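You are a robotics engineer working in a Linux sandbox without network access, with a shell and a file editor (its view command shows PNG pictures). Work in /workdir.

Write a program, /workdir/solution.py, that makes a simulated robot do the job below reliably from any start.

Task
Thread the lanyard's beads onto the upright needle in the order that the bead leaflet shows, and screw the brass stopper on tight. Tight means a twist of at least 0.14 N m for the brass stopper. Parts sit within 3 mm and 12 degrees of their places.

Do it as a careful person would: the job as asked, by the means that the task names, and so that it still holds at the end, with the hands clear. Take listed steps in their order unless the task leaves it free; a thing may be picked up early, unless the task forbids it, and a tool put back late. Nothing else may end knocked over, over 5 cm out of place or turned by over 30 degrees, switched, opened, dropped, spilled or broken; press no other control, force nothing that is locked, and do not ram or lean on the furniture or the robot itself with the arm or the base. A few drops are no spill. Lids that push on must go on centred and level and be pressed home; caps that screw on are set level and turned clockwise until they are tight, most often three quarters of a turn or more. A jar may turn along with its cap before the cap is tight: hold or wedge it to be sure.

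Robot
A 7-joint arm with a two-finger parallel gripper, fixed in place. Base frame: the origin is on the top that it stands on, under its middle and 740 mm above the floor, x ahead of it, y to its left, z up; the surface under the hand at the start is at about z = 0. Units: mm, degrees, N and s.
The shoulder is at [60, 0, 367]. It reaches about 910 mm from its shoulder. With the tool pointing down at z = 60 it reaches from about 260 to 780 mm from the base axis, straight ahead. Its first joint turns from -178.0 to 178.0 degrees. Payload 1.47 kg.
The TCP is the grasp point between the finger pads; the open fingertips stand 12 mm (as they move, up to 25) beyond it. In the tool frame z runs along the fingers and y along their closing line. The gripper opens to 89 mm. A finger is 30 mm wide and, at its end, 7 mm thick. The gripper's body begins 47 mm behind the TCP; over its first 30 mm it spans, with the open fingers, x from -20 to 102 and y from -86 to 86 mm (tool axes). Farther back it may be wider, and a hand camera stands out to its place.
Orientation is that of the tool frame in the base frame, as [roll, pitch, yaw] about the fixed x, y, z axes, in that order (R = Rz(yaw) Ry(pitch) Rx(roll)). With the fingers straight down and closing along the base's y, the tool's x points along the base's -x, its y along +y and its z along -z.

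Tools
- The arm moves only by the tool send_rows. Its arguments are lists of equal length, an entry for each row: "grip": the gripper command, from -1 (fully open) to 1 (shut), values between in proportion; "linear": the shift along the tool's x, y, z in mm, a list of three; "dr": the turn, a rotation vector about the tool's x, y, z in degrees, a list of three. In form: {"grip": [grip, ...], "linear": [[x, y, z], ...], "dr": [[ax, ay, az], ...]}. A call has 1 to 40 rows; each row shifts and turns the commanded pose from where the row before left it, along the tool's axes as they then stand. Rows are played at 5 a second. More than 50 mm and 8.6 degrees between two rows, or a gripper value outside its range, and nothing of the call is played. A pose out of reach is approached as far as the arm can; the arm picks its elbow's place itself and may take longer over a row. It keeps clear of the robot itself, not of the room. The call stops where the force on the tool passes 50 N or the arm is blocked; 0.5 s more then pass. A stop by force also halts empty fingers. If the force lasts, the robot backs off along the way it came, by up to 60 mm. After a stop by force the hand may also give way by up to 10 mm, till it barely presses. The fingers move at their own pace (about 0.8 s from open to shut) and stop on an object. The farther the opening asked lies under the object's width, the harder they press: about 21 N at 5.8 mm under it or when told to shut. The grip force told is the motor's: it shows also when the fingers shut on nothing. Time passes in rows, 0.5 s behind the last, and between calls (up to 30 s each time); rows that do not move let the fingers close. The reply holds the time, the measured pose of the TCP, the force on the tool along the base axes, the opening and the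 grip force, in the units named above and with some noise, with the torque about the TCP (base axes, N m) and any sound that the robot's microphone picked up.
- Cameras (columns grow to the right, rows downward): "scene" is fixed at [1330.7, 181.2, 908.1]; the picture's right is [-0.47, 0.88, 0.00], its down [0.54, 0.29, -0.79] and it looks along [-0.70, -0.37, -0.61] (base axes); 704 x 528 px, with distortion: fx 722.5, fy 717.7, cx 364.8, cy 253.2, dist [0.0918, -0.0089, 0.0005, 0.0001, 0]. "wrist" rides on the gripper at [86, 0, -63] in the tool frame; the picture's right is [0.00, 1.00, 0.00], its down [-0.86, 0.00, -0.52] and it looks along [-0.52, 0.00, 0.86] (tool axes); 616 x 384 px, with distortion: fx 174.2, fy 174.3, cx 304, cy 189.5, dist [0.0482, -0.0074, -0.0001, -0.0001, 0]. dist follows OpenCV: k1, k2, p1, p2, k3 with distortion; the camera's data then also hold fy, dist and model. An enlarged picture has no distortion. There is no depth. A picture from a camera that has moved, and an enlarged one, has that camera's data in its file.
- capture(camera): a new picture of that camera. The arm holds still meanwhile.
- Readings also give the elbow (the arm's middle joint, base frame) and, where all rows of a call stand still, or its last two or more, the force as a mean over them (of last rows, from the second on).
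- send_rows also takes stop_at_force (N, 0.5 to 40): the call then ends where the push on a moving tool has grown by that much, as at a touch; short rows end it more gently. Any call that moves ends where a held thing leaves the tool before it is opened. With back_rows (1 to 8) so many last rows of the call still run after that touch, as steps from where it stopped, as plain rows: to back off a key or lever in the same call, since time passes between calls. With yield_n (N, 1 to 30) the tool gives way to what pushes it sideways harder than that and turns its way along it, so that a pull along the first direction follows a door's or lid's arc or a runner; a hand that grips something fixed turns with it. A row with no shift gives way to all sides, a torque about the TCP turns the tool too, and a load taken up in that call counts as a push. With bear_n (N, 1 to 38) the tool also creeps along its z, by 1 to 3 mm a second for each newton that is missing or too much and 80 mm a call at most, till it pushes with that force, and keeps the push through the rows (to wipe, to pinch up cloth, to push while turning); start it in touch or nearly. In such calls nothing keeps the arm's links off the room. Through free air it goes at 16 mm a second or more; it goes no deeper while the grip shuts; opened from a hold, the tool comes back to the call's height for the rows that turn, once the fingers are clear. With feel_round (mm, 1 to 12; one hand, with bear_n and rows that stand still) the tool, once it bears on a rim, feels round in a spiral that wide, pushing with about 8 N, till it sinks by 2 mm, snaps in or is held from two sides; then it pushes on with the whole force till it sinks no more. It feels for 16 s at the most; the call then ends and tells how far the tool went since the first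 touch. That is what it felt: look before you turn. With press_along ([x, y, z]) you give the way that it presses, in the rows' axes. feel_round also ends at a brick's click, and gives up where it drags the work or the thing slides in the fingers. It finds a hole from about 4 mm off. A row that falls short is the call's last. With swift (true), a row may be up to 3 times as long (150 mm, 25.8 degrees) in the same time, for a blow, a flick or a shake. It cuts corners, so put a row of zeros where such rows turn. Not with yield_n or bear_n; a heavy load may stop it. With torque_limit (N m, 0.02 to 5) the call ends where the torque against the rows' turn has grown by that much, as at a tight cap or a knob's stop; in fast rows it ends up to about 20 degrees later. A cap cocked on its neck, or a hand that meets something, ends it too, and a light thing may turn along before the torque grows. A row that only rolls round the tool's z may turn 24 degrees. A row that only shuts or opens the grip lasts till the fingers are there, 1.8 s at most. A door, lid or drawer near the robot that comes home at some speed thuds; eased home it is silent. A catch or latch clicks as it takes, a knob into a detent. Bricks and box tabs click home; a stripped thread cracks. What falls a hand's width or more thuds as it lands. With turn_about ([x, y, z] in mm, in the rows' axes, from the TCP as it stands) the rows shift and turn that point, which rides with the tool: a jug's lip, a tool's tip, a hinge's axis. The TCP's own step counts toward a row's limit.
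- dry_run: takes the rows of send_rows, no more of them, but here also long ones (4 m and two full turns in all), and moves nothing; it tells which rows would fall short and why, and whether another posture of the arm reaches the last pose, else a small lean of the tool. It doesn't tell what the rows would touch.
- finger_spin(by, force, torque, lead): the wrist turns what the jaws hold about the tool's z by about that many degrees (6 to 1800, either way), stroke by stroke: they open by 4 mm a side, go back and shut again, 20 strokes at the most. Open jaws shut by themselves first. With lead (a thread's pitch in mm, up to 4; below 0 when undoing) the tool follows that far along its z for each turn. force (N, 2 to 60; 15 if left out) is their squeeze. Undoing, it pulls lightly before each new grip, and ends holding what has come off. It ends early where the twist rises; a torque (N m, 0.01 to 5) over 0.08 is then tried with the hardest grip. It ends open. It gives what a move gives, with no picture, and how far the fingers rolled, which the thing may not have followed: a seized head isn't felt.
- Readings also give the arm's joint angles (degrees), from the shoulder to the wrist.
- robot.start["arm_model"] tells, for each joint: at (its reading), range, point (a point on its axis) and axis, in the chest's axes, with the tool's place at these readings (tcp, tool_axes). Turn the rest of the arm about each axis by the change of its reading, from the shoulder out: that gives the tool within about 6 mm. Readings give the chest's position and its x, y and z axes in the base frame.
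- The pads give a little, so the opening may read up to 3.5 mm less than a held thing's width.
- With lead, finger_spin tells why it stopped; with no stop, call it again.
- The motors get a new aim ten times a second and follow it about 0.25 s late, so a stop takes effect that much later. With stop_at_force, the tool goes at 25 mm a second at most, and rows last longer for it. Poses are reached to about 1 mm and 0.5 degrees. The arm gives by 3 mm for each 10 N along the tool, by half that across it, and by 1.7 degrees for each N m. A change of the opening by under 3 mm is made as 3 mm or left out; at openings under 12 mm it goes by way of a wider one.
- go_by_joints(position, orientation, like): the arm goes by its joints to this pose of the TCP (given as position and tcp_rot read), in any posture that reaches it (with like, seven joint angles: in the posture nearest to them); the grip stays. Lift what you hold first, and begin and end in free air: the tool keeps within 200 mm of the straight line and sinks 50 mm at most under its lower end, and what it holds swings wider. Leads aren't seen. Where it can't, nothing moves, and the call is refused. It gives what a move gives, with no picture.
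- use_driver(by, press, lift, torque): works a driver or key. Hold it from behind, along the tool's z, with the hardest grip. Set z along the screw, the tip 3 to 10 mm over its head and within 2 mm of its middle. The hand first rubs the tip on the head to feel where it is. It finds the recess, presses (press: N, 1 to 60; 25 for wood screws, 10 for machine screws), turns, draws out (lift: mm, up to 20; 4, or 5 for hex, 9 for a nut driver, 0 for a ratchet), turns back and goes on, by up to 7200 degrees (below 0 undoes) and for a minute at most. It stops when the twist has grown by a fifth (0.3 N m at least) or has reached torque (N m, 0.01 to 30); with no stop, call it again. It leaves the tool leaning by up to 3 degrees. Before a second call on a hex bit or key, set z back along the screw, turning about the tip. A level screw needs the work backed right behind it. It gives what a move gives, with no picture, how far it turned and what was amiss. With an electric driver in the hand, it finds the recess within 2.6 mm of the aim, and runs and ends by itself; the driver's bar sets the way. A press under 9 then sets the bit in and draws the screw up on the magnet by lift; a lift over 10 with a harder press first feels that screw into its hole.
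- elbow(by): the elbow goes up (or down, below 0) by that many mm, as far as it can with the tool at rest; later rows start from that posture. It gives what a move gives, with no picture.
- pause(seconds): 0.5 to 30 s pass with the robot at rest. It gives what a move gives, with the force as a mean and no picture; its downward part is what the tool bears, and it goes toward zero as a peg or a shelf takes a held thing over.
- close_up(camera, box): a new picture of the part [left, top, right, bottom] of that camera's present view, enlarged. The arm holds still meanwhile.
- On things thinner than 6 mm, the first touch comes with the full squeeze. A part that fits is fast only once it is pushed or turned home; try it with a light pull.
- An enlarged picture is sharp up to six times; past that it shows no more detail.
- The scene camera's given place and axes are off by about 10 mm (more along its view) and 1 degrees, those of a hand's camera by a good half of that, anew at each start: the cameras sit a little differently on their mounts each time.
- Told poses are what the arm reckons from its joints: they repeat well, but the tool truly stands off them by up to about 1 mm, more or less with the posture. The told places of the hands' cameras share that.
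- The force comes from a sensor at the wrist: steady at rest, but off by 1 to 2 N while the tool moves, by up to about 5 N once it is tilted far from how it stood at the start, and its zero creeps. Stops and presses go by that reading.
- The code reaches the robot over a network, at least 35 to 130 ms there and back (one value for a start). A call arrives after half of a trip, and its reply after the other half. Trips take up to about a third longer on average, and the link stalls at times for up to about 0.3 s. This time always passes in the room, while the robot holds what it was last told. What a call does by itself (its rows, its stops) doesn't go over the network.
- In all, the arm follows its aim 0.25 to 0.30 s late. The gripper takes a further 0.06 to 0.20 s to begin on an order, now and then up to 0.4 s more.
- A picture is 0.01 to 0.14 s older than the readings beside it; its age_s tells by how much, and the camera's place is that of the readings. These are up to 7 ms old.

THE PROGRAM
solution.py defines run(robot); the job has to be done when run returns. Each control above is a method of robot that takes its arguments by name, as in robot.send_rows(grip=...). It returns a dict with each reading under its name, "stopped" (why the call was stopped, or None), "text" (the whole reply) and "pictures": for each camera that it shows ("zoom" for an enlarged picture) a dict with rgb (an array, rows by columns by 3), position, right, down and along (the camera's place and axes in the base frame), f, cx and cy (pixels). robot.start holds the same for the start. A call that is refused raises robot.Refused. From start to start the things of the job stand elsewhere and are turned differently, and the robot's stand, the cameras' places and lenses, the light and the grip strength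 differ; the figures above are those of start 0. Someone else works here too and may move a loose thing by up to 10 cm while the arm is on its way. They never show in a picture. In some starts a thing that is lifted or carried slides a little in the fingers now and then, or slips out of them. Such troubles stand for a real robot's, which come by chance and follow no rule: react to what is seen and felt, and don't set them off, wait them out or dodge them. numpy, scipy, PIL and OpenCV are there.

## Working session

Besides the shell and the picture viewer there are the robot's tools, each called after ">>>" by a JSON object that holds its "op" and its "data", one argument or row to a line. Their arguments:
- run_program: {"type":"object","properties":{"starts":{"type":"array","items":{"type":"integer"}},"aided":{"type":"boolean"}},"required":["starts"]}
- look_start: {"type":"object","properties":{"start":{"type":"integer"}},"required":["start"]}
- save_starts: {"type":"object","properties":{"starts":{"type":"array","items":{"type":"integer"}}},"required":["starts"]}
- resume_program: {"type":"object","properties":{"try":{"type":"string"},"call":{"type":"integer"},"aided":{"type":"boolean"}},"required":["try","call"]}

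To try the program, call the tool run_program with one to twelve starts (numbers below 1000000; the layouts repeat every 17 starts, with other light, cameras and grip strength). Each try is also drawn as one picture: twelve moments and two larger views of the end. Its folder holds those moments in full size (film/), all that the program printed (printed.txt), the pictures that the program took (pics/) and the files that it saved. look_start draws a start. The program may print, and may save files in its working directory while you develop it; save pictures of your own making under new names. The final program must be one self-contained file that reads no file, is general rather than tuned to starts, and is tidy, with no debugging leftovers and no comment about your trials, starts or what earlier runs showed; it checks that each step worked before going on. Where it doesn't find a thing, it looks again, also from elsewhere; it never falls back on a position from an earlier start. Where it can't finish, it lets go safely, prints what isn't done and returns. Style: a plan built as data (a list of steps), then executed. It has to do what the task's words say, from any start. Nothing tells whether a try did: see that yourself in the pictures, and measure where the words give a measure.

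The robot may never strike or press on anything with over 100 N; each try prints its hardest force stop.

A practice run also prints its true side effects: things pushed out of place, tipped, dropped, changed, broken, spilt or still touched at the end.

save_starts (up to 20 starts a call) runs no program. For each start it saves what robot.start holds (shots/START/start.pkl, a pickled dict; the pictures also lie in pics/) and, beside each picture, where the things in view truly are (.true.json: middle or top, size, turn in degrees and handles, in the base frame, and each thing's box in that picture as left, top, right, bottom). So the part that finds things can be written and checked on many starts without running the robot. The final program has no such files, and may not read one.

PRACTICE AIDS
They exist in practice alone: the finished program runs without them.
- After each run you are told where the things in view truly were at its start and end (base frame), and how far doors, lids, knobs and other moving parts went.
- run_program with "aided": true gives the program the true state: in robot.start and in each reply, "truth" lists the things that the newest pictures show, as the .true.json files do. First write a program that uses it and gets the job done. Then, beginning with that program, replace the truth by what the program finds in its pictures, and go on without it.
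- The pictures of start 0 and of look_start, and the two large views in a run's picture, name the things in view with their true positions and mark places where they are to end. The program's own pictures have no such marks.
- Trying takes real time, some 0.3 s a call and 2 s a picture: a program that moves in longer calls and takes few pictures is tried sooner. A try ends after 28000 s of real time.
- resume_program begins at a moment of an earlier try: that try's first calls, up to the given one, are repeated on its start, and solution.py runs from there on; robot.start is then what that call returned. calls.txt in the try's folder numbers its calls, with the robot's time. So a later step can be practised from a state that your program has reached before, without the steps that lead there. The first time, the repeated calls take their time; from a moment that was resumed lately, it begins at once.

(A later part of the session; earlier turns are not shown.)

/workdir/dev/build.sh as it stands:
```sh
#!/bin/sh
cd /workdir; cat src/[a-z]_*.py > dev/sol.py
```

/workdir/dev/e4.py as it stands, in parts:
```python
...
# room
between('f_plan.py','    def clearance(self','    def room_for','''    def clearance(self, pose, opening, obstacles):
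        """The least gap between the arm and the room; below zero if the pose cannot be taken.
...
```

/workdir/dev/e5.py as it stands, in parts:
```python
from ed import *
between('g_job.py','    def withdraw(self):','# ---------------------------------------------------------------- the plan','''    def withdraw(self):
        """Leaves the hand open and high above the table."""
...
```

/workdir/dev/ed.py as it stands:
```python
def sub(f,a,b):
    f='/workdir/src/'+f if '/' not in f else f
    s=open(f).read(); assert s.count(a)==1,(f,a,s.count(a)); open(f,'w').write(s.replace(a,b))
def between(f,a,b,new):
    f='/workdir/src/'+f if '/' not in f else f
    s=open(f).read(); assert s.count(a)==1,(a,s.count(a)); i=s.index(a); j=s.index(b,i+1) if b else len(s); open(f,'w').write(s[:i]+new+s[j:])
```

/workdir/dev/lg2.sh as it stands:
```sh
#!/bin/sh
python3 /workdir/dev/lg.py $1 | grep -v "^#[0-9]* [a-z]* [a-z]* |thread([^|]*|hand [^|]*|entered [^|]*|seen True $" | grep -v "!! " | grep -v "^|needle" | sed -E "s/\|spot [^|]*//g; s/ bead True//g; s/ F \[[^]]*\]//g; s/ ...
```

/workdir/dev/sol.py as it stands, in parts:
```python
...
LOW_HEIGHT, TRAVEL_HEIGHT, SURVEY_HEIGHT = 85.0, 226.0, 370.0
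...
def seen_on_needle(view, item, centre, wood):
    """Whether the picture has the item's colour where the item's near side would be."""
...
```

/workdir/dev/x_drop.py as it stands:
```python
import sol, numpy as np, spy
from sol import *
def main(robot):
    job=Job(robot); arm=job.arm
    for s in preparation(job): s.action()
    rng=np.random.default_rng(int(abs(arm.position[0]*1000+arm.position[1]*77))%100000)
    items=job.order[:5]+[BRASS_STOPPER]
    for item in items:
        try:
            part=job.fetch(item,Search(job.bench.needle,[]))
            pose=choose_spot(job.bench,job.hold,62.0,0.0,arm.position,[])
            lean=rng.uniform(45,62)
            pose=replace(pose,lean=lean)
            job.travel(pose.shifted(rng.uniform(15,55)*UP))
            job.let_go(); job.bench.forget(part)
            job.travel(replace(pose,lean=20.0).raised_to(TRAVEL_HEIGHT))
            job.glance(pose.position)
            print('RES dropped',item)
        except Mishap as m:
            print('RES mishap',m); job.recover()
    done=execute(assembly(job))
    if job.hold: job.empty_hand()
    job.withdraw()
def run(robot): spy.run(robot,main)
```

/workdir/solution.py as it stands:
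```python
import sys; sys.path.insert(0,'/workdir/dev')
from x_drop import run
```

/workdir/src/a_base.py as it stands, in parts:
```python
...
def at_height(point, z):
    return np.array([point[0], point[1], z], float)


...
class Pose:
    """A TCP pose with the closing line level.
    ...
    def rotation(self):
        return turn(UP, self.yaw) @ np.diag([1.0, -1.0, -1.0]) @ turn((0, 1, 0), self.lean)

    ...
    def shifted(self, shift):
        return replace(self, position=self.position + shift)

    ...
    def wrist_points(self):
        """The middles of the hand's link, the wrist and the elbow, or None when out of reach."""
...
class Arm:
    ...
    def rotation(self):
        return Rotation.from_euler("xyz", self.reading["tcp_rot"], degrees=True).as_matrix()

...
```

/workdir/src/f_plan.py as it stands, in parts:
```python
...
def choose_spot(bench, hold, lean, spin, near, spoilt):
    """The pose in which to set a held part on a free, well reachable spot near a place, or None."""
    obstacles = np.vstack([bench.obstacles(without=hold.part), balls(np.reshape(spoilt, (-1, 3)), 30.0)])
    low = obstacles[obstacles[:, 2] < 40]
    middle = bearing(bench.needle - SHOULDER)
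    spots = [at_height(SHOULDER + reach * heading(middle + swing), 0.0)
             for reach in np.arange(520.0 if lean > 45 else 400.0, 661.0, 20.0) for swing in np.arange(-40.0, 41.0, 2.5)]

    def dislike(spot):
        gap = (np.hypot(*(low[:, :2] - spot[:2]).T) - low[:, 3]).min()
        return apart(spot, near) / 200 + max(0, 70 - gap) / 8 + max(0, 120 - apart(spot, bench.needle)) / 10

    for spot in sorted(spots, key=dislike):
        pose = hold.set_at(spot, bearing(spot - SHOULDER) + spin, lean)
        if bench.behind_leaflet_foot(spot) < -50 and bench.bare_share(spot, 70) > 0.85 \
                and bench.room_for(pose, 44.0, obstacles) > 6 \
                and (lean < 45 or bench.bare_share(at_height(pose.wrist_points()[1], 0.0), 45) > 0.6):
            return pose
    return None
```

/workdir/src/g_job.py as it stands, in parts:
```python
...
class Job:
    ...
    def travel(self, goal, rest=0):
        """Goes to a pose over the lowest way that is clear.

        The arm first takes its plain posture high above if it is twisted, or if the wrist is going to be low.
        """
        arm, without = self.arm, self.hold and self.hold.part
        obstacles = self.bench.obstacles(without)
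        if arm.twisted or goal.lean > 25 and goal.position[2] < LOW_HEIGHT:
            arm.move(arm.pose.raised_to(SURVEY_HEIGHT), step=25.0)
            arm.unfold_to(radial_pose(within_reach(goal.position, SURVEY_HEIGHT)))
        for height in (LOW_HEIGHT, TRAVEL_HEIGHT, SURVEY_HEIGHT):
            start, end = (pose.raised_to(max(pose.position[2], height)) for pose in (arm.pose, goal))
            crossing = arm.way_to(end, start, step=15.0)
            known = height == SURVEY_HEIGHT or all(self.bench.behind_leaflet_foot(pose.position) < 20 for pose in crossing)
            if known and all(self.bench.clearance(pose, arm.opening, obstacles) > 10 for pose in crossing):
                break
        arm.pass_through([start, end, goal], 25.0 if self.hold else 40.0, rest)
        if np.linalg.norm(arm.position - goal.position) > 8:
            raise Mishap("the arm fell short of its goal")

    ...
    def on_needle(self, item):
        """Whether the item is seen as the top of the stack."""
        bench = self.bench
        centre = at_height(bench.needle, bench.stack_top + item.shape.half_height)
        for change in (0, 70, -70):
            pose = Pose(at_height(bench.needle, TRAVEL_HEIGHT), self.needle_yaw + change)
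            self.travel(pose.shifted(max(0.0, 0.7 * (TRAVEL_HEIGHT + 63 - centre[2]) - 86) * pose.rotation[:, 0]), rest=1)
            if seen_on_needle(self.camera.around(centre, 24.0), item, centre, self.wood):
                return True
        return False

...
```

View /workdir/dev/o.png

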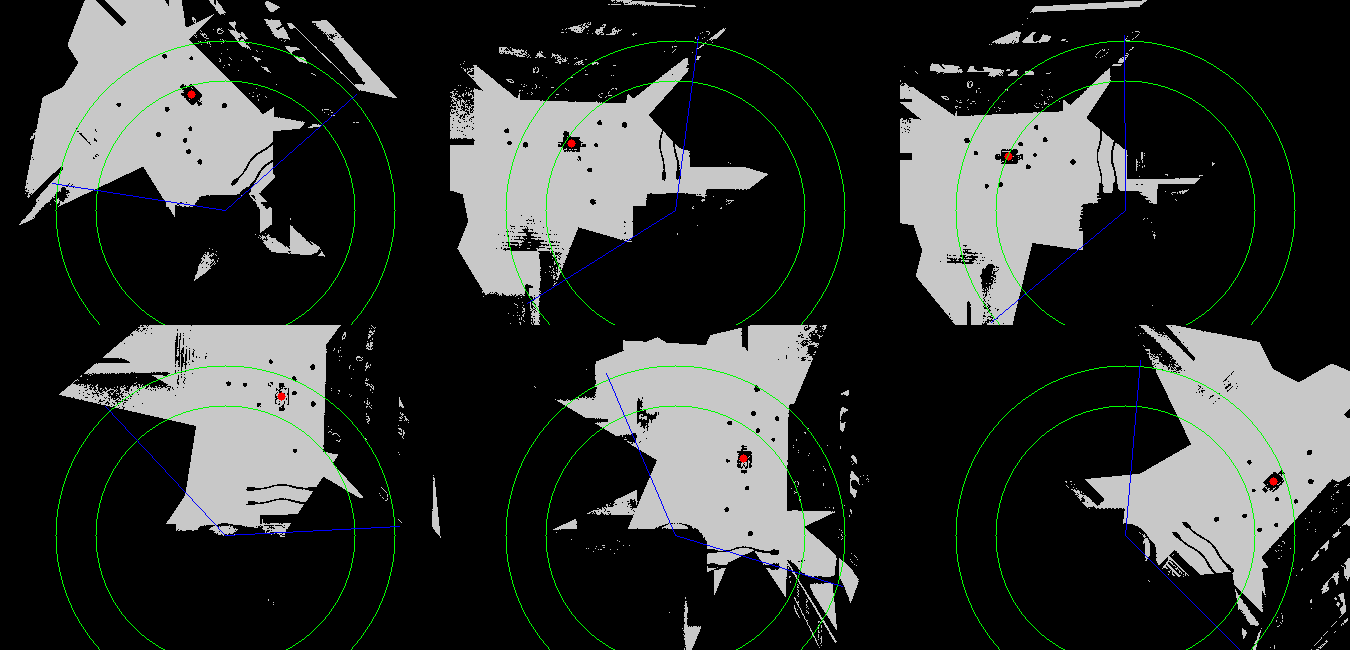

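```bash
cd /workdir/dev; cat > e1.py <<'EOF'
from ed import *
sub('g_job.py','''        if np.linalg.norm(arm.position - goal.position) > 8:
''','''        if arm.twisted and np.linalg.norm(arm.position - goal.position) > 8:
''')
between('g_job.py','''        for change in (0, 70, -70):
            pose = Pose(at_height(bench.needle''','''            if seen_on_needle(''','''        aside = max(0.0, 0.7 * (TRAVEL_HEIGHT + 63 - centre[2]) - 86)
        poses = [Pose(at_height(bench.needle, TRAVEL_HEIGHT), self.needle_yaw + change)
                 for change in (0, 70, -70, 110, -110)]
        poses = [pose.shifted(aside * pose.rotation[:, 0]) for pose in poses]
        for pose in sorted(poses, key=lambda pose: pose.wrist_points() is None)[:3]:
            self.travel(pose, rest=1)
''')
sub('f_plan.py','np.arange(-40.0, 41.0, 2.5)','np.arange(-65.0, 66.0, 2.5)')
EOF
python3 e1.py; sh build.sh
cat > x_torque.py <<'EOF'
import numpy as np
from scipy.spatial.transform import Rotation as Rot
def run(robot):
    r=robot.start; Z=[0.,0.,0.]
    def yaw():
        t=robot.capture(camera='scene')['truth']; t=t['things'] if isinstance(t,dict) else t
        return [(x['centre'],x['yaw']) for x in t if 'stopper' in x['name']]
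    print(r['position'],r['tcp_rot'],r['gripper_width'],yaw())
    r=robot.send_rows(grip=[1.]*4,linear=[Z]*4,dr=[Z]*4); r=robot.pause(seconds=1); print('grip',r['grasp_force'],r['ft_torque'],yaw())
    t0=r['ft_torque'][2]
    for i in range(14):
        r=robot.send_rows(grip=[1.]*4,linear=[Z]*4,dr=[[0,0,1.0],Z,Z,Z]); print(i,r['tcp_rot'][2],round(r['ft_torque'][2]-t0,3),yaw()[0][1])
        if abs(r['ft_torque'][2]-t0)>0.26: break
    for i in range(26):
        r=robot.send_rows(grip=[1.]*4,linear=[Z]*4,dr=[[0,0,-1.0],Z,Z,Z]); print('back',i,r['tcp_rot'][2],round(r['ft_torque'][2]-t0,3),yaw()[0][1])
EOF
printf "import sys; sys.path.insert(0,'/workdir/dev')\nfrom x_torque import run\n" > ../solution.py; tail -14 ../runs/020_start136/calls.txt
```

```text
210 360.9 s send_rows
211 422.3 s finger_spin
212 423.6 s send_rows
213 426.3 s send_rows
214 427.6 s send_rows
215 429.1 s send_rows
216 487.7 s finger_spin
217 488.9 s send_rows
218 490.6 s send_rows
219 492.1 s send_rows
220 492.2 s close_up
221 493.5 s send_rows
222 494.6 s send_rows
223 496.5 s send_rows
```

>>> {"op": "resume_program", "data": {
  "try": "020_start136",
  "call": 218,
  "aided": true
}}

```text
start 136: the program ran to its end; ended at 545 s after 66 calls; force stops 0; side effects: row stopper is still touched; picture: runs/023_start136/film.png
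truly, at the start (base frame, mm): disc bead middle [644.0, -385.0, 5.0], turned 147.0 degrees; round bead middle [423.0, -307.0, 9.0], turned -36.0 degrees; barrel bead middle [567.0, -204.0, 10.0], turned 36.0 degrees; hex bead middle [394.0, -427.0, 8.0], turned 11.0 degrees; round bead middle [469.0, -384.0, 9.0], turned 34.0 degrees; hex bead middle [550.0, -397.0, 8.0], turned -41.0 degrees; barrel bead middle [601.0, -275.0, 10.0], turned 102.0 degrees; round bead middle [300.0, -257.0, 9.0], turned 50.0 degrees; disc bead middle [390.0, -379.0, 5.0], turned 57.0 degrees; brass stopper middle [631.0, -139.0, 8.0], turned -57.0 degrees
truly, at the end (base frame, mm): disc bead middle [515.0, -325.0, 157.0], turned 147.0 degrees; round bead middle [515.0, -324.0, 39.0], turned -27.0 degrees; barrel bead middle [515.0, -325.0, 58.0], turned 16.0 degrees; hex bead middle [515.0, -325.0, 75.0], turned -127.0 degrees; round bead middle [515.0, -325.0, 91.0], turned 88.0 degrees; hex bead middle [515.0, -324.0, 108.0], turned -3.0 degrees; barrel bead middle [515.0, -325.0, 125.0], turned 89.0 degrees; round bead middle [515.0, -324.0, 144.0], turned 66.0 degrees; disc bead middle [515.0, -325.0, 25.0], turned 49.0 degrees; brass stopper middle [515.0, -325.0, 170.0], turned 167.0 degrees; bead leaflet middle [513.0, -591.0, 133.0], turned -180.0 degrees; blue strand middle [155.0, -325.0, 4.0]; blue cord plug middle [150.0, -451.0, 7.0], turned 180.0 degrees; blue cord plug middle [150.0, -199.0, 7.0], turned -180.0 degrees
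[514.6, -325.8, 194.2] [179.7, 0.5, -35.7] 37.6 [([515.0, -325.0, 170.0], 163.0)]
grip 28.2 [0.01, -0.13, -0.13] [([515.0, -325.0, 170.0], 163.0)]
0 -36.9 0.09 163.0
1 -37.7 0.13 163.0
2 -38.6 0.22 163.0
3 -39.6 0.24 163.0
4 -40.6 0.32 163.0
back 0 -40.1 0.06 163.0
back 1 -39.0 0.03 163.0
back 2 -38.2 -0.02 164.0
back 3 -37.2 -0.1 164.0
back 4 -36.3 -0.07 164.0
back 5 -35.5 -0.16 164.0
back 6 -34.3 -0.08 164.0
back 7 -33.3 -0.18 164.0
back 8 -32.5 -0.08 165.0
back 9 -31.3 -0.09 165.0
back 10 -30.2 -0.17 165.0
back 11 -29.4 -0.07 165.0
back 12 -28.2 -0.17 165.0
back 13 -27.3 -0.11 166.0
back 14 -26.1 -0.1 166.0
back 15 -25.4 -0.09 166.0
back 16 -24.2 -0.05 166.0
back 17 -23.2 -0.06 166.0
back 18 -22.2 -0.09 166.0
back 19 -21.4 -0.11 167.0
back 20 -20.1 0.0 167.0
back 21 -19.3 -0.03 167.0
back 22 -18.3 -0.08 167.0
back 23 -17.1 -0.02 167.0
back 24 -16.3 -0.01 167.0
back 25 -15.1 -0.03 167.0
```

```bash
cd /workdir; cat runs/01[4-9]_*/log.txt runs/02[12]_*/log.txt 2>/dev/null | grep "finger0" | sed -E "s/.*\{'by': ([0-9]+).* w [0-9.]+ \[[^]]*\] /\1 /; s/[0-9]+ deg.*//; s/rolled: [0-9]+/rolled/" | sort | uniq -c; for d in runs/01[6-9]_* runs/02[12]_*; do grep "finger0" $d/log.txt | sed -E "s/.*rolled: ([0-9]+).*/\1/" | tr '\n' ' '; grep ">> gap" $d/log.txt | cut -c9-14 | tr '\n' ' '; echo -n "; "; done
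```

```text
     21 1080  ['fingers rolled.0']
     34 1080 the jaws are shut, and hold nothing ['fingers rolled.0']
     19 1080 the twist at the wrist rose to the torque asked for ['fingers rolled.0']
     25 360  ['fingers rolled.0']
; 360 1080 856  -2.07 ; ; 360 1060 913  -2.55 ; 360 0 0 0 0 0 0 ; 360 0 0 0 0 0 0 ; ; 360 0 0 0 0 0 0 ; 360 1070 0 0 0 0 0 ; 360 1070 846  -1.62 ; ; 360 1080 866  -1.97 ; 360 0 0 0 0 0 0 ; 360 1080 0 0 0 0 0 ; ; 360 1080 874  -1.92 ; ; 360 1080 866  -1.69 ; 360 1080 858  -1.83 ; 360 1080 856  -2.08 ; ; 360 1060 915  -1.39 ; 360 1030 935  -1.65 ; 360 1080 874  -2.39 ; 360 1030 910  -1.36 ; 360 1080 857  -1.60 ; 360 1080 856  -1.55 ; ; 360 1070 846  -2.12 ; 360 1040 895  -1.35 ; ; ; 360 1080 857  -1.50 ; 360 1080 865  -1.78 ; 360 1080 865  -1.53 ; 
```

```bash
cd /workdir; printf "import sys; sys.path.insert(0,'/workdir/dev')\nfrom spy import run\n" > solution.py
```

```text
(no output)
```

>>> {"op": "run_program", "data": {
  "starts": [147,148,149,150,151,152,153,154,155,156,157,158],
  "aided": true
}}

```text
start 147: the program ran to its end; ended at 472 s after 208 calls; force stops 0; side effects: none; picture: runs/024_start147/film.png
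truly, at the start (base frame, mm): disc bead middle [366.0, 266.0, 5.0], turned -113.0 degrees; round bead middle [343.0, 160.0, 9.0], turned 130.0 degrees; barrel bead middle [669.0, 134.0, 10.0], turned -151.0 degrees; hex bead middle [297.0, 146.0, 8.0], turned -33.0 degrees; round bead middle [676.0, 241.0, 9.0], turned 137.0 degrees; hex bead middle [257.0, 102.0, 8.0], turned -153.0 degrees; barrel bead middle [484.0, 423.0, 10.0], turned 20.0 degrees; round bead middle [389.0, 138.0, 9.0], turned 115.0 degrees; disc bead middle [466.0, 232.0, 5.0], turned -77.0 degrees; brass stopper middle [479.0, 4.0, 8.0], turned 119.0 degrees; bead leaflet middle [663.0, -71.0, 133.0], turned -135.0 degrees; blue strand middle [269.0, -120.0, 4.0]; blue cord plug middle [354.0, -213.0, 7.0], turned -135.0 degrees
truly, at the end (base frame, mm): disc bead middle [523.0, 134.0, 157.0], turned -137.0 degrees; round bead middle [523.0, 134.0, 39.0], turned 154.0 degrees; barrel bead middle [523.0, 134.0, 58.0], turned 98.0 degrees; hex bead middle [524.0, 134.0, 75.0], turned -68.0 degrees; round bead middle [524.0, 135.0, 91.0], turned 142.0 degrees; hex bead middle [524.0, 134.0, 108.0], turned -135.0 degrees; barrel bead middle [522.0, 134.0, 125.0], turned -12.0 degrees; round bead middle [523.0, 134.0, 144.0], turned 109.0 degrees; disc bead middle [523.0, 134.0, 25.0], turned -61.0 degrees; brass stopper middle [523.0, 134.0, 170.0], turned -17.0 degrees; bead leaflet middle [663.0, -71.0, 133.0], turned -135.0 degrees

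start 148: the program ran to its end; ended at 547 s after 254 calls; force stops 0; side effects: none; picture: runs/024_start148/film.png
truly, at the start (base frame, mm): disc bead middle [300.0, -273.0, 5.0], turned -81.0 degrees; round bead middle [405.0, -167.0, 9.0], turned -125.0 degrees; barrel bead middle [492.0, -236.0, 10.0], turned -60.0 degrees; hex bead middle [580.0, -450.0, 8.0], turned 141.0 degrees; round bead middle [674.0, -346.0, 9.0], turned 141.0 degrees; hex bead middle [450.0, -372.0, 8.0], turned 92.0 degrees; barrel bead middle [372.0, -280.0, 10.0], turned -141.0 degrees; round bead middle [241.0, -358.0, 9.0], turned -64.0 degrees; disc bead middle [558.0, -314.0, 5.0], turned -167.0 degrees
truly, at the end (base frame, mm): disc bead middle [415.0, -325.0, 25.0], turned -103.0 degrees; round bead middle [416.0, -324.0, 39.0], turned -175.0 degrees; hex bead middle [415.0, -325.0, 75.0], turned 61.0 degrees; round bead middle [415.0, -325.0, 91.0], turned 95.0 degrees; hex bead middle [414.0, -325.0, 108.0], turned 61.0 degrees; barrel bead middle [415.0, -325.0, 125.0], turned -130.0 degrees; round bead middle [415.0, -324.0, 144.0], turned -75.0 degrees; disc bead middle [415.0, -325.0, 157.0], turned 153.0 degrees; brass stopper middle [415.0, -325.0, 170.0], turned 158.0 degrees; bead leaflet middle [324.0, -552.0, 133.0], turned 171.0 degrees

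start 149: the program ran to its end; ended at 633 s after 294 calls; force stops 0; side effects: none; picture: runs/024_start149/film.png
truly, at the start (base frame, mm): disc bead middle [97.0, 332.0, 5.0], turned -112.0 degrees; round bead middle [404.0, 206.0, 9.0], turned 171.0 degrees; barrel bead middle [323.0, 317.0, 10.0], turned -99.0 degrees; hex bead middle [268.0, 386.0, 8.0], turned 87.0 degrees; round bead middle [377.0, 673.0, 9.0], turned 146.0 degrees; hex bead middle [222.0, 344.0, 8.0], turned -21.0 degrees; barrel bead middle [330.0, 662.0, 10.0], turned 119.0 degrees; round bead middle [411.0, 306.0, 9.0], turned 118.0 degrees; disc bead middle [322.0, 599.0, 5.0], turned -22.0 degrees; brass stopper middle [367.0, 438.0, 8.0], turned -31.0 degrees; bead leaflet middle [589.0, 408.0, 133.0], turned -92.0 degrees
truly, at the end (base frame, mm): disc bead middle [325.0, 416.0, 25.0], turned -164.0 degrees; round bead middle [324.0, 415.0, 39.0], turned 168.0 degrees; barrel bead middle [325.0, 415.0, 58.0], turned -77.0 degrees; hex bead middle [325.0, 415.0, 75.0], turned 139.0 degrees; round bead middle [325.0, 415.0, 91.0], turned 135.0 degrees; hex bead middle [324.0, 415.0, 108.0], turned -24.0 degrees; barrel bead middle [326.0, 415.0, 125.0], turned 115.0 degrees; round bead middle [325.0, 415.0, 144.0], turned 136.0 degrees; disc bead middle [325.0, 415.0, 157.0], turned -21.0 degrees; brass stopper middle [325.0, 415.0, 170.0], turned -132.0 degrees; bead leaflet middle [589.0, 408.0, 133.0], turned -92.0 degrees

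start 150: the program ran to its end; ended at 421 s after 270 calls; force stops 0; side effects: none; picture: runs/024_start150/film.png
truly, at the start (base frame, mm): disc bead middle [556.0, -317.0, 5.0], turned -49.0 degrees; round bead middle [444.0, -174.0, 9.0], turned 66.0 degrees; barrel bead middle [618.0, -319.0, 10.0], turned 115.0 degrees; hex bead middle [489.0, -317.0, 8.0], turned 167.0 degrees; round bead middle [741.0, -297.0, 9.0], turned 54.0 degrees; hex bead middle [654.0, -108.0, 8.0], turned 78.0 degrees; barrel bead middle [689.0, -293.0, 10.0], turned -43.0 degrees; round bead middle [462.0, -258.0, 9.0], turned -133.0 degrees; disc bead middle [601.0, -217.0, 5.0], turned -131.0 degrees; brass stopper middle [345.0, -115.0, 8.0], turned 0.0 degrees; bead leaflet middle [566.0, -537.0, 133.0], turned -178.0 degrees; blue cord plug middle [200.0, -401.0, 7.0], turned 180.0 degrees; blue strand middle [205.0, -275.0, 4.0]; orange cord plug middle [143.0, -401.0, 7.0], turned 180.0 degrees; orange strand middle [148.0, -275.0, 4.0]
truly, at the end (base frame, mm): disc bead middle [565.0, -275.0, 25.0], turned 33.0 degrees; round bead middle [564.0, -276.0, 39.0], turned 111.0 degrees; barrel bead middle [565.0, -275.0, 57.0], turned 165.0 degrees; hex bead middle [565.0, -274.0, 75.0], turned -115.0 degrees; round bead middle [565.0, -274.0, 91.0], turned 65.0 degrees; hex bead middle [565.0, -275.0, 107.0], turned 123.0 degrees; barrel bead middle [566.0, -275.0, 125.0], turned -27.0 degrees; round bead middle [565.0, -275.0, 144.0], turned -114.0 degrees; disc bead middle [597.0, -212.0, 12.0], turned -170.0 degrees; brass stopper middle [345.0, -115.0, 8.0], turned 0.0 degrees; blue cord plug middle [200.0, -401.0, 7.0], turned 180.0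 degrees; orange cord plug middle [143.0, -401.0, 7.0], turned 180.0 degrees; blue strand middle [205.0, -275.0, 4.0]; bead leaflet middle [566.0, -537.0, 133.0], turned -178.0 degrees; orange strand middle [148.0, -275.0, 4.0]

start 151: the program ran to its end; ended at 495 s after 231 calls; force stops 0; side effects: none; picture: runs/024_start151/film.png
truly, at the start (base frame, mm): disc bead middle [463.0, 63.0, 5.0], turned -11.0 degrees; round bead middle [606.0, 201.0, 9.0], turned 144.0 degrees; barrel bead middle [680.0, 297.0, 10.0], turned 66.0 degrees; hex bead middle [397.0, 89.0, 8.0], turned 128.0 degrees; round bead middle [415.0, 365.0, 9.0], turned -72.0 degrees; hex bead middle [377.0, 255.0, 8.0], turned -125.0 degrees; barrel bead middle [683.0, 225.0, 10.0], turned 33.0 degrees; round bead middle [682.0, 106.0, 9.0], turned -77.0 degrees; disc bead middle [481.0, 280.0, 5.0], turned 95.0 degrees; brass stopper middle [639.0, 151.0, 8.0], turned 39.0 degrees; blue cord plug middle [354.0, -213.0, 7.0], turned -135.0 degrees; blue strand middle [269.0, -120.0, 4.0]; orange cord plug middle [314.0, -253.0, 7.0], turned -135.0 degrees; orange strand middle [229.0, -160.0, 4.0]
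truly, at the end (base frame, mm): disc bead middle [523.0, 134.0, 25.0], turned 4.0 degrees; round bead middle [523.0, 134.0, 39.0], turned 143.0 degrees; barrel bead middle [524.0, 134.0, 58.0], turned 78.0 degrees; hex bead middle [524.0, 134.0, 75.0], turned 100.0 degrees; round bead middle [523.0, 134.0, 91.0], turned -98.0 degrees; hex bead middle [524.0, 135.0, 108.0], turned -135.0 degrees; barrel bead middle [523.0, 133.0, 125.0], turned 41.0 degrees; round bead middle [523.0, 134.0, 144.0], turned -161.0 degrees; disc bead middle [524.0, 134.0, 157.0], turned 85.0 degrees; brass stopper middle [523.0, 134.0, 170.0], turned -89.0 degrees; bead leaflet middle [710.0, -52.0, 133.0], turned -135.0 degrees

start 152: the program ran to its end; ended at 509 s after 234 calls; force stops 0; side effects: none; picture: runs/024_start152/film.png
truly, at the start (base frame, mm): disc bead middle [645.0, -324.0, 5.0], turned -105.0 degrees; round bead middle [478.0, -328.0, 9.0], turned -135.0 degrees; barrel bead middle [443.0, -391.0, 10.0], turned -138.0 degrees; hex bead middle [510.0, -216.0, 8.0], turned -134.0 degrees; round bead middle [526.0, -404.0, 9.0], turned -63.0 degrees; hex bead middle [70.0, -300.0, 8.0], turned -8.0 degrees; barrel bead middle [360.0, -209.0, 10.0], turned 160.0 degrees; round bead middle [251.0, -286.0, 9.0], turned -80.0 degrees; disc bead middle [548.0, -310.0, 5.0], turned 78.0 degrees; brass stopper middle [165.0, -205.0, 8.0], turned 158.0 degrees
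truly, at the end (base frame, mm): disc bead middle [365.0, -275.0, 157.0], turned -137.0 degrees; round bead middle [365.0, -275.0, 39.0], turned -164.0 degrees; hex bead middle [365.0, -275.0, 75.0], turned -122.0 degrees; round bead middle [365.0, -276.0, 91.0], turned -170.0 degrees; hex bead middle [365.0, -275.0, 108.0], turned 60.0 degrees; barrel bead middle [365.0, -275.0, 125.0], turned -160.0 degrees; round bead middle [365.0, -274.0, 144.0], turned -80.0 degrees; disc bead middle [365.0, -275.0, 25.0], turned 51.0 degrees; brass stopper middle [365.0, -275.0, 170.0], turned 41.0 degrees; bead leaflet middle [368.0, -543.0, 133.0], turned 179.0 degrees

start 153: the program ran to its end; ended at 454 s after 207 calls; force stops 0; side effects: none; picture: runs/024_start153/film.png
truly, at the start (base frame, mm): disc bead middle [644.0, -385.0, 5.0], turned 147.0 degrees; round bead middle [423.0, -307.0, 9.0], turned -36.0 degrees; barrel bead middle [567.0, -204.0, 10.0], turned 36.0 degrees; hex bead middle [394.0, -427.0, 8.0], turned 11.0 degrees; round bead middle [469.0, -384.0, 9.0], turned 34.0 degrees; hex bead middle [550.0, -397.0, 8.0], turned -41.0 degrees; barrel bead middle [601.0, -275.0, 10.0], turned 102.0 degrees; round bead middle [300.0, -257.0, 9.0], turned 50.0 degrees; disc bead middle [390.0, -379.0, 5.0], turned 57.0 degrees; brass stopper middle [631.0, -139.0, 8.0], turned -57.0 degrees; blue strand middle [155.0, -325.0, 4.0]; blue cord plug middle [150.0, -199.0, 7.0], turned -180.0 degrees; bead leaflet middle [513.0, -591.0, 133.0], turned -180.0 degrees
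truly, at the end (base frame, mm): disc bead middle [515.0, -325.0, 157.0], turned 146.0 degrees; round bead middle [515.0, -325.0, 39.0], turned -34.0 degrees; barrel bead middle [515.0, -324.0, 58.0], turned 15.0 degrees; hex bead middle [514.0, -325.0, 75.0], turned -1.0 degrees; round bead middle [515.0, -325.0, 91.0], turned 84.0 degrees; hex bead middle [515.0, -325.0, 108.0], turned -4.0 degrees; barrel bead middle [515.0, -325.0, 125.0], turned 88.0 degrees; round bead middle [515.0, -325.0, 144.0], turned 66.0 degrees; disc bead middle [515.0, -326.0, 25.0], turned 48.0 degrees; brass stopper middle [515.0, -325.0, 170.0], turned 138.0 degrees; bead leaflet middle [513.0, -591.0, 133.0], turned -180.0 degrees

start 154: the program ran to its end; ended at 504 s after 227 calls; force stops 0; side effects: none; picture: runs/024_start154/film.png
truly, at the start (base frame, mm): disc bead middle [253.0, -739.0, 5.0], turned -127.0 degrees; round bead middle [-16.0, -563.0, 9.0], turned 158.0 degrees; barrel bead middle [398.0, -513.0, 10.0], turned -60.0 degrees; hex bead middle [275.0, -627.0, 8.0], turned -23.0 degrees; round bead middle [151.0, -467.0, 9.0], turned -84.0 degrees; hex bead middle [97.0, -575.0, 8.0], turned -8.0 degrees; barrel bead middle [179.0, -684.0, 10.0], turned -75.0 degrees; round bead middle [172.0, -373.0, 9.0], turned 11.0 degrees; disc bead middle [201.0, -502.0, 5.0], turned 179.0 degrees; brass stopper middle [17.0, -439.0, 8.0], turned -157.0 degrees
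truly, at the end (base frame, mm): disc bead middle [169.0, -559.0, 157.0], turned -163.0 degrees; round bead middle [170.0, -559.0, 39.0], turned -151.0 degrees; hex bead middle [169.0, -559.0, 75.0], turned -111.0 degrees; round bead middle [170.0, -559.0, 91.0], turned -103.0 degrees; hex bead middle [170.0, -558.0, 108.0], turned 11.0 degrees; barrel bead middle [171.0, -559.0, 125.0], turned -99.0 degrees; round bead middle [169.0, -559.0, 144.0], turned -28.0 degrees; disc bead middle [170.0, -559.0, 25.0], turned -148.0 degrees; brass stopper middle [170.0, -559.0, 170.0], turned 49.0 degrees; bead leaflet middle [31.0, -803.0, 133.0], turned 136.0 degrees

start 155: the program ran to its end; ended at 505 s after 238 calls; force stops 0; side effects: none; picture: runs/024_start155/film.png
truly, at the start (base frame, mm): disc bead middle [647.0, -221.0, 5.0], turned 15.0 degrees; round bead middle [362.0, -334.0, 9.0], turned 30.0 degrees; barrel bead middle [725.0, -187.0, 10.0], turned 27.0 degrees; hex bead middle [408.0, -339.0, 8.0], turned 102.0 degrees; round bead middle [514.0, -225.0, 9.0], turned 155.0 degrees; hex bead middle [650.0, -167.0, 8.0], turned 152.0 degrees; barrel bead middle [491.0, -409.0, 10.0], turned -81.0 degrees; round bead middle [732.0, -313.0, 9.0], turned -29.0 degrees; disc bead middle [542.0, -281.0, 5.0], turned 29.0 degrees; brass stopper middle [676.0, -424.0, 8.0], turned 74.0 degrees; orange strand middle [198.0, -325.0, 4.0]; blue strand middle [255.0, -325.0, 4.0]; blue cord plug middle [250.0, -199.0, 7.0], turned -180.0 degrees; orange cord plug middle [193.0, -199.0, 7.0], turned -180.0 degrees; blue cord plug middle [250.0, -451.0, 7.0], turned 180.0 degrees; orange cord plug middle [193.0, -451.0, 7.0],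 turned 180.0 degrees
truly, at the end (base frame, mm): disc bead middle [615.0, -325.0, 157.0], turned 2.0 degrees; round bead middle [616.0, -325.0, 39.0], turned 33.0 degrees; barrel bead middle [615.0, -325.0, 58.0], turned 1.0 degrees; hex bead middle [615.0, -325.0, 75.0], turned 120.0 degrees; round bead middle [615.0, -325.0, 91.0], turned 152.0 degrees; hex bead middle [615.0, -325.0, 108.0], turned 119.0 degrees; barrel bead middle [615.0, -325.0, 125.0], turned -63.0 degrees; round bead middle [615.0, -325.0, 144.0], turned -41.0 degrees; disc bead middle [614.0, -325.0, 25.0], turned 58.0 degrees; brass stopper middle [615.0, -325.0, 170.0], turned -62.0 degrees; bead leaflet middle [588.0, -597.0, 133.0], turned 179.0 degrees

start 156: the program ran to its end; ended at 350 s after 227 calls; force stops 0; side effects: none; picture: runs/024_start156/film.png
truly, at the start (base frame, mm): disc bead middle [660.0, -429.0, 5.0], turned -107.0 degrees; round bead middle [359.0, -195.0, 9.0], turned -29.0 degrees; barrel bead middle [571.0, -202.0, 10.0], turned -118.0 degrees; hex bead middle [764.0, -307.0, 8.0], turned -143.0 degrees; round bead middle [426.0, -421.0, 9.0], turned 52.0 degrees; hex bead middle [549.0, -370.0, 8.0], turned 94.0 degrees; barrel bead middle [500.0, -226.0, 10.0], turned 89.0 degrees; round bead middle [536.0, -460.0, 9.0], turned -57.0 degrees; disc bead middle [666.0, -118.0, 5.0], turned -34.0 degrees; brass stopper middle [811.0, -356.0, 8.0], turned 9.0 degrees
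truly, at the end (base frame, mm): disc bead middle [565.0, -324.0, 25.0], turned -111.0 degrees; round bead middle [565.0, -324.0, 39.0], turned -22.0 degrees; barrel bead middle [566.0, -325.0, 57.0], turned -146.0 degrees; hex bead middle [566.0, -325.0, 75.0], turned -179.0 degrees; round bead middle [565.0, -325.0, 91.0], turned 69.0 degrees; hex bead middle [549.0, -370.0, 8.0], turned 94.0 degrees; barrel bead middle [500.0, -226.0, 10.0], turned 89.0 degrees; round bead middle [536.0, -460.0, 9.0], turned -57.0 degrees; disc bead middle [666.0, -118.0, 5.0], turned -34.0 degrees; brass stopper middle [811.0, -356.0, 8.0], turned 9.0 degrees; bead leaflet middle [572.0, -593.0, 133.0], turned -178.0 degrees

start 157: the program ran to its end; ended at 633 s after 305 calls; force stops 0; side effects: none; picture: runs/024_start157/film.png
truly, at the start (base frame, mm): disc bead middle [393.0, -736.0, 5.0], turned 94.0 degrees; round bead middle [141.0, -478.0, 9.0], turned 125.0 degrees; barrel bead middle [240.0, -515.0, 10.0], turned 100.0 degrees; hex bead middle [354.0, -496.0, 8.0], turned 92.0 degrees; round bead middle [197.0, -681.0, 9.0], turned -12.0 degrees; hex bead middle [85.0, -538.0, 8.0], turned 48.0 degrees; barrel bead middle [103.0, -603.0, 10.0], turned -39.0 degrees; round bead middle [205.0, -606.0, 9.0], turned 171.0 degrees; disc bead middle [276.0, -741.0, 5.0], turned 113.0 degrees; brass stopper middle [127.0, -365.0, 8.0], turned -42.0 degrees; blue strand middle [22.0, -340.0, 4.0]; orange strand middle [-19.0, -299.0, 4.0]; blue cord plug middle [107.0, -247.0, 7.0], turned 135.0 degrees
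truly, at the end (base frame, mm): disc bead middle [276.0, -594.0, 157.0], turned 25.0 degrees; round bead middle [276.0, -594.0, 39.0], turned 146.0 degrees; barrel bead middle [276.0, -594.0, 58.0], turned 101.0 degrees; hex bead middle [276.0, -594.0, 75.0], turned 129.0 degrees; round bead middle [277.0, -593.0, 91.0], turned -107.0 degrees; hex bead middle [276.0, -594.0, 108.0], turned 74.0 degrees; barrel bead middle [276.0, -594.0, 125.0], turned -143.0 degrees; round bead middle [276.0, -594.0, 144.0], turned 25.0 degrees; disc bead middle [276.0, -593.0, 25.0], turned 88.0 degrees; brass stopper middle [276.0, -594.0, 170.0], turned 167.0 degrees; bead leaflet middle [66.0, -756.0, 133.0], turned 138.0 degrees

start 158: the program ran to its end; ended at 628 s after 286 calls; force stops 0; side effects: none; picture: runs/024_start158/film.png
truly, at the start (base frame, mm): disc bead middle [670.0, -247.0, 5.0], turned -31.0 degrees; round bead middle [509.0, -369.0, 9.0], turned 73.0 degrees; barrel bead middle [669.0, -201.0, 10.0], turned -36.0 degrees; hex bead middle [433.0, -210.0, 8.0], turned -75.0 degrees; round bead middle [585.0, -381.0, 9.0], turned 113.0 degrees; hex bead middle [562.0, -236.0, 8.0], turned -47.0 degrees; barrel bead middle [779.0, -92.0, 10.0], turned -113.0 degrees; round bead middle [722.0, -233.0, 9.0], turned -48.0 degrees; disc bead middle [738.0, -289.0, 5.0], turned -55.0 degrees; brass stopper middle [455.0, -293.0, 8.0], turned 132.0 degrees
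truly, at the end (base frame, mm): disc bead middle [615.0, -325.0, 25.0], turned -136.0 degrees; round bead middle [615.0, -324.0, 39.0], turned 65.0 degrees; hex bead middle [616.0, -325.0, 75.0], turned -60.0 degrees; round bead middle [614.0, -325.0, 91.0], turned -35.0 degrees; hex bead middle [615.0, -325.0, 108.0], turned -61.0 degrees; barrel bead middle [615.0, -326.0, 125.0], turned -148.0 degrees; round bead middle [615.0, -325.0, 144.0], turned -82.0 degrees; disc bead middle [615.0, -326.0, 157.0], turned -83.0 degrees; brass stopper middle [615.0, -325.0, 170.0], turned -22.0 degrees; bead leaflet middle [624.0, -581.0, 133.0], turned -177.0 degrees
```

```bash
cd /workdir; dev/lg2.sh 024 330 | grep -v "File \|\^^^\|finger0.*torque asked\|real .* cpu\|set the brass stopper on the thread |thread([^|]*|hand [^|]*|entered [^|]*$"
```

```text
===== 024_start147
#208 Thes are threaded and the stopper is tight. 
===== 024_start148
#84 yellow hex |thread(-29,0,0,36) 
    #92 133.9 send_r21  [542.9, -423.1, 225.8] [-179.8, -0.2, -74.0] w 0.0   11: the held thing left the tool
#92  yellow hex: it slipped out of the fingers |ex 555,-424 |thread(53,0,0,36)  OK 
#129 green hex |shift(-14,-6,-10.0,36) |ex 500,-405 |thread(1,0,0,36)  OK 
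#160 orange barrel |shift(-41,0,10.0,34) |ex 405,-201 |thread(0,0,0,34)  OK 
#254 Thes are threaded and the stopper is tight. 
===== 024_start149
#40 black disc |thread(0,0,0,40) 
    #48 67.3 send_r20  [320.8, 599.4, 215.4] [-179.9, 0.3, 66.6] w 0.0   8: the held thing left the tool
#48  black disc: it slipped out of the fingers |thread(30,0,0,40)  OK 
#66 orange round |thread(0,0,0,37) |hand [2.9 -0.3] mis 0.07 |hand [2.7 -0.2] mis 0.09 
#77  orange round: it has shifted in the fingers |ex 416,508 |thread(20,0,0,37)  OK 
#135 red round |shift(0,10,-8.5,37) |ex 414,557 |thread(0,0,0,37)  OK 
#181 orange barrel |shift(0,0,7.0,34) |ex 229,637 |thread(0,0,0,34)  OK 
#227 black disc |ex 322,582 |thread(0,0,0,40)  OK 
#246 set the brass stopper on the thread |shift(-39,-10,-10.0,38) |ex 414,509 |thread(0,0,0,38) |hand [-0.2 -0.5] mis 0.11 |entered 5.4 [-0.4 0.1] p1 
#294 Thes are threaded and the stopper is tight. 
===== 024_start150
#39 black disc |shift(-59,-6,-10.0,40) |ex 406,-359 |thread(0,0,0,40)  OK 
#70 orange round |thread(0,0,0,37) |hand [-0.3 0.2] mis 0.09 |hand [-0.5 -0.1] mis 0.09 |hand [-0.5 -0.3] mis 0.07  OK 
#131 red round |shift(0,10,-8.5,37) |ex 695,-183 |thread(0,0,0,37)  OK 
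#162 green hex |thread(-2,0,0,36) 
#164  green hex: it is no longer there |ex 598,-62 |thread(-53,0,0,36)  OK 
#216 black disc |thread(-70,0,0,40) 
    #224 354.5 send_r23  [600.1, -215.4, 210.5] [180.0, 0.0, -92.1] w 0.0   8: the held thing left the tool
#224  black disc: it slipped out of the fingers |ex 597,-212 
#267 Stopped: the black disc was not found. Not done: black disc; set the brass stopper on the thread; screw the brass stopper tight 
===== 024_start151
#69 blue barrel |thread(0,0,0,34) 
#71  blue barrel: it is no longer there |ex 745,231 |shift(0,6,-7.0,34) |ex 639,315 |thread(0,0,0,34)  OK 
#231 Thes are threaded and the stopper is tight. 
===== 024_start152
#134 orange barrel |thread(-20,0,0,34) |hand [-2.5 -0.2] mis 0.47 |hand [-2.4 -0.6] tilt 81 mis 0.24 
#145  orange barrel: it has shifted in the fingers |ex 217,-368 |thread(-40,0,0,34)  OK 
#234 Thes are threaded and the stopper is tight. 
===== 024_start153
#207 Thes are threaded and the stopper is tight. 
===== 024_start154
#40 black disc |thread(-70,0,0,40) |hand [-1.6 -0. ] mis 0.03 |entered 8.6 [-1.1 -0.3] p2 |seen False |seen True 
#164 black disc |shift(0,15,-10.0,40) |ex 296,-615 |thread(0,0,0,40)  OK 
#227 Thes are threaded and the stopper is tight. 
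===== 024_start155
#144 blue round |shift(0,10,-8.5,37) |ex 703,-147 |thread(0,0,0,37)  OK 
#190 set the brass stopper on the thread |shift(0,10,-5.0,38) |ex 515,-421 |thread(0,0,0,38) |hand [-0.9 -0.1] mis 0.12 |entered 5.3 [-0.3 0.4] p1 
#238 Thes are threaded and the stopper is tight. 
===== 024_start156
#39 black disc |shift(0,10,-10.5,40) |ex 667,-256 |thread(0,0,0,40)  OK 
#100 yellow hex |shift(30,15,5.0,36) |ex 668,-255 |thread(-1,0,0,36) |hand [-0.3 0.3] mis 0.05  OK 
#154 green round |shift(-59,-6,-10.0,37) 
#156  green round: it is not where it was |ex 548,-369 |ex 549,-369 |ex 548,-368 |ex 549,-369 |ex 547,-369 |ex 548,-368 |ex 548,-368 |ex 549,-369 |ex 547,-369 
#224 Stopped: the green round was not found. Not done: green round; orange barrel; blue round; black disc; set the brass stopper on the thread; screw the brass stopper tight 
===== 024_start157
#40 black disc |shift(10,22,-11.5,40) |ex 413,-557 |thread(0,0,0,40)  OK 
#71 orange round |thread(0,0,0,37) 
#73  orange round: it is no longer there |ex 110,-416 |thread(-40,0,0,37)  OK 
#112 yellow hex |thread(1,0,0,36) 
    #120 183.9 send_r17  [351.8, -497.2, 226.0] [-179.8, -0.1, -57.9] w 0.0   9: the held thing left the tool
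#120  yellow hex: it slipped out of the fingers |ex 360,-525 |erect(-29,-8,-5.5,40) |ex 390,-522 |thread(2,0,0,36)  OK 
#225 black disc |shift(-10,60,-13.0,40) 
    #235 386.2 send_r14  [388.9, -724.5, 212.9] [179.8, -59.7, -75.5] w 0.0   8: the held thing left the tool
#235  black disc: it slipped out of the fingers |ex 368,-680 |shift(30,15,-11.0,40) |ex 413,-556 |thread(0,0,0,40)  OK 
#305 Thes are threaded and the stopper is tight. 
===== 024_start158
#86 yellow hex |thread(-13,0,0,36) 
#94  yellow hex: the fingers did not close on it |ex 431,-209 |ex 399,-254 |thread(41,0,0,36) |hand [-2.9 -0.1] mis 0.11 |hand [-3.1 -0.2] mis 0.12 
#114  yellow hex: it has shifted in the fingers |ex 500,-408 |thread(-59,0,0,36)  OK 
#171 orange barrel |shift(0,6,-7.0,34) |ex 714,-89 |thread(0,0,0,34)  OK 
#222 black disc |shift(0,10,-10.5,40) |ex 688,-202 |thread(0,0,0,40)  OK 
#286 Thes are threaded and the stopper is tight. 
```

```bash
cd /workdir; grep ">> size" runs/024_start156/log.txt; sed -n '/#154 /,/#166 /p' runs/024_start156/log.txt | grep ">>" | cut -c1-170; sed -n '/#224 /,/#245 /p' runs/024_start150/log.txt | cut -c1-150 | head -40; cat runs/02[124]_*/log.txt runs/01[679]_*/log.txt | grep ">> size" | sed -E "s/.*size ([a-z]+) \[(.*)\] \('([a-z]+)', \[\(([0-9.]+), '([a-z]+)'\), \(([0-9.]+), '([a-z]+)'\).*/\4 \6 \3 \5 \7 \2/" | awk '$1>0.24 || $2-$1<0.12' | sort -n | tr -s ' ' | tr '\n' ';'
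```

```text
  >> size blue [ 537. -459.] ('blue', [(0.13, 'round'), (0.27, 'hex')])
  >> size green [ 548. -370.] ('green', [(0.24, 'round'), (0.41, 'hex')])
  >> size black [ 660. -427.] ('black', [(0.11, 'disc'), (0.47, 'hex')])
  >> size reddish [ 427. -420.] ('red', [(0.1, 'round'), (0.54, 'barrel')])
  >> size reddish [ 499. -225.] ('orange', [(0.09, 'barrel'), (0.62, 'round')])
  >> size yellowish [ 764. -307.] ('yellow', [(0.09, 'hex'), (0.35, 'stopper')])
  >> size blue [ 570. -200.] ('blue', [(0.09, 'barrel'), (0.56, 'round')])
  >> size yellowish [ 810. -354.] ('yellow', [(0.18, 'stopper'), (0.3, 'disc')])
  >> size black [ 665. -119.] ('black', [(0.1, 'disc'), (0.33, 'stopper')])
  >> size reddish [ 359. -196.] ('orange', [(0.14, 'round'), (0.55, 'barrel')])
  >> seen True
  >> grasp ('shift', 'spin -59 lean -6 off -10.0 open 37')
  >> any2 round [ 548.95 -371.35    8.25] tilt 0 brg 0 mis 0.77 sc 0.65 ('TRUE', 'hex b', array([-0.05, -1.35,  0.25]), 0, 94.0)
  >> examined green [ 548.74 -369.32    8.99] green round bead False
    #224 354.5 send_r23  [600.1, -215.4, 210.5] [180.0, 0.0, -92.1] F [0.5, -0.7, -0.2] w 0.0 [-4, 30, -21, 98, 13, 54, 62] stopped in row 8: the held
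  !! bring_over_needle Dropped it slipped out of the fingers
  !! enter Dropped it slipped out of the fingers
  black disc bead: it slipped out of the fingers
    #225 357.8 send_r13  [599.8, -215.8, 369.7] [-179.9, 0.0, -21.8] F [0.2, -0.5, 0.3] w 0.0 [-12, 21, -12, 83, 5, 76, -3]  
    #226 pic
    #227 pic
  >> spot Pose(position=array([ 616.14, -160.26,   26.61]), yaw=np.float64(-16.07566478612198), lean=0.0)
    #228 361.6 send_r15  [615.8, -160.3, 52.5] [179.8, -0.2, -15.8] F [0.0, -0.5, 0.6] w 0.0 [-10, 45, -6, 100, 8, 35, -5]  
    #229 363.3 send_r5 {'stop_at_force': 4.0} [616.3, -160.6, 30.7] [179.9, 0.3, -16.2] F [0.0, -0.7, 0.4] w 0.0 [-10, 48, -6, 99, 8, 34, -5]  
    #230 365.4 send_r9 {'stop_at_force': 3.0} [616.4, -160.5, 24.5] [179.9, 0.3, -16.2] F [0.1, -0.4, 0.6] w 0.0 [-10, 49, -6, 98, 8, 33, -5] stopped 
    #231 366.2 send_r1  [616.4, -160.5, 24.5] [179.9, 0.3, -16.2] F [0.2, -0.4, 0.3] w 0.0 [-10, 49, -6, 98, 8, 33, -5]  
    #232 368.1 send_r3  [616.7, -160.7, 24.6] [-179.9, 0.0, -16.2] F [0.3, -0.4, 0.3] w 36.8 [-11, 49, -6, 99, 8, 33, -5]  
    #233 371.5 send_r14  [598.8, -215.4, 370.1] [-179.7, 0.1, -21.7] F [0.1, -0.6, 0.2] w 36.8 [-13, 21, -11, 82, 4, 77, -3]  
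    #234 pic
    #235 pic
    #236 375.6 send_r16  [561.1, -136.3, 370.0] [-180.0, 0.3, 74.8] F [0.1, -0.5, 0.1] w 36.8 [-15, 8, 0, 100, 0, 72, -90]  
    #237 pic
    #238 pic
    #239 378.6 send_r7  [568.0, -124.0, 225.6] [179.9, 0.0, 76.3] F [0.4, -0.8, 0.3] w 36.8 [-14, 17, 1, 113, 0, 50, -90]  
    #240 pic
    #241 382.6 send_r11  [687.3, -304.5, 226.4] [-179.9, 0.1, 19.3] F [0.2, -0.6, 0.5] w 36.8 [-22, 56, -10, 50, 8, 75, -48]  
    #242 pic
  >> any2 disc [ 597.29 -212.44   12.35] tilt 88 brg -80 mis 0.28 sc 0.13 ('TRUE', 'disc ', array([ 0.29, -0.44,  0.35]), 90, -170.0)
    #243 386.9 send_r13  [385.2, -241.0, 224.4] [-179.9, -0.1, -52.0] F [0.0, -0.4, 0.2] w 36.8 [-10, -4, -26, 140, -2, 44, 17]  
    #244 pic
  >> any3 disc [ 597.22 -212.55   12.14] tilt 87 brg -81 mis 0.38 sc 0.30 ('TRUE', 'disc ', array([ 0.22, -0.55,  0.14]), 90, -170.0)
  >> examined black [ 597.22 -212.55   12.14] yellow disc bead True
    #245 390.2 send_r11  [658.0, -212.9, 370.7] [-180.0, 0.0, -19.4] F [0.0, -0.8, 0.2] w 36.8 [-10, 35, -15, 62, 9, 84, -4]  
 >> size black [ 519. -222.] None; >> size black [ 608. -221.] None; >> size black [105. 56.] None;0.11 0.21 blue round hex 537. -460.;0.12 0.22 yellow stopper disc 347. -117.;0.12 0.23 yellow stopper hex 126. -366.;0.13 0.24 yellow stopper hex 127. -366.;0.13 0.24 yellow stopper hex 607. -183.;0.13 0.24 yellow stopper hex 368. 438.;0.14 0.22 black disc stopper 666. -121.;0.14 0.23 yellow stopper hex 481. 5.;0.15 0.23 yellow stopper disc 346. -118.;0.16 0.27 yellow stopper hex 18. -442.;0.17 0.23 yellow hex stopper 352. -496.;0.17 0.26 yellow hex stopper 763. -308.;0.17 0.26 yellow stopper disc 254. 212.;0.17 0.28 green hex stopper 257. 103.;0.17 0.28 yellow stopper disc 457. -293.;0.17 0.29 green hex stopper 635. -109.;0.18 0.27 yellow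 stopper hex 811. -356.;0.19 0.25 yellow stopper hex 365. 438.;0.22 0.25 black disc hex 554. -318.;0.37 0.38 green round hex 548. -370.;0.39 0.4 green round hex 548. -370.;0.98 1.02 orange hex barrel -55. -162.;0.99 1.01 orange hex stopper -56. -162.;
```

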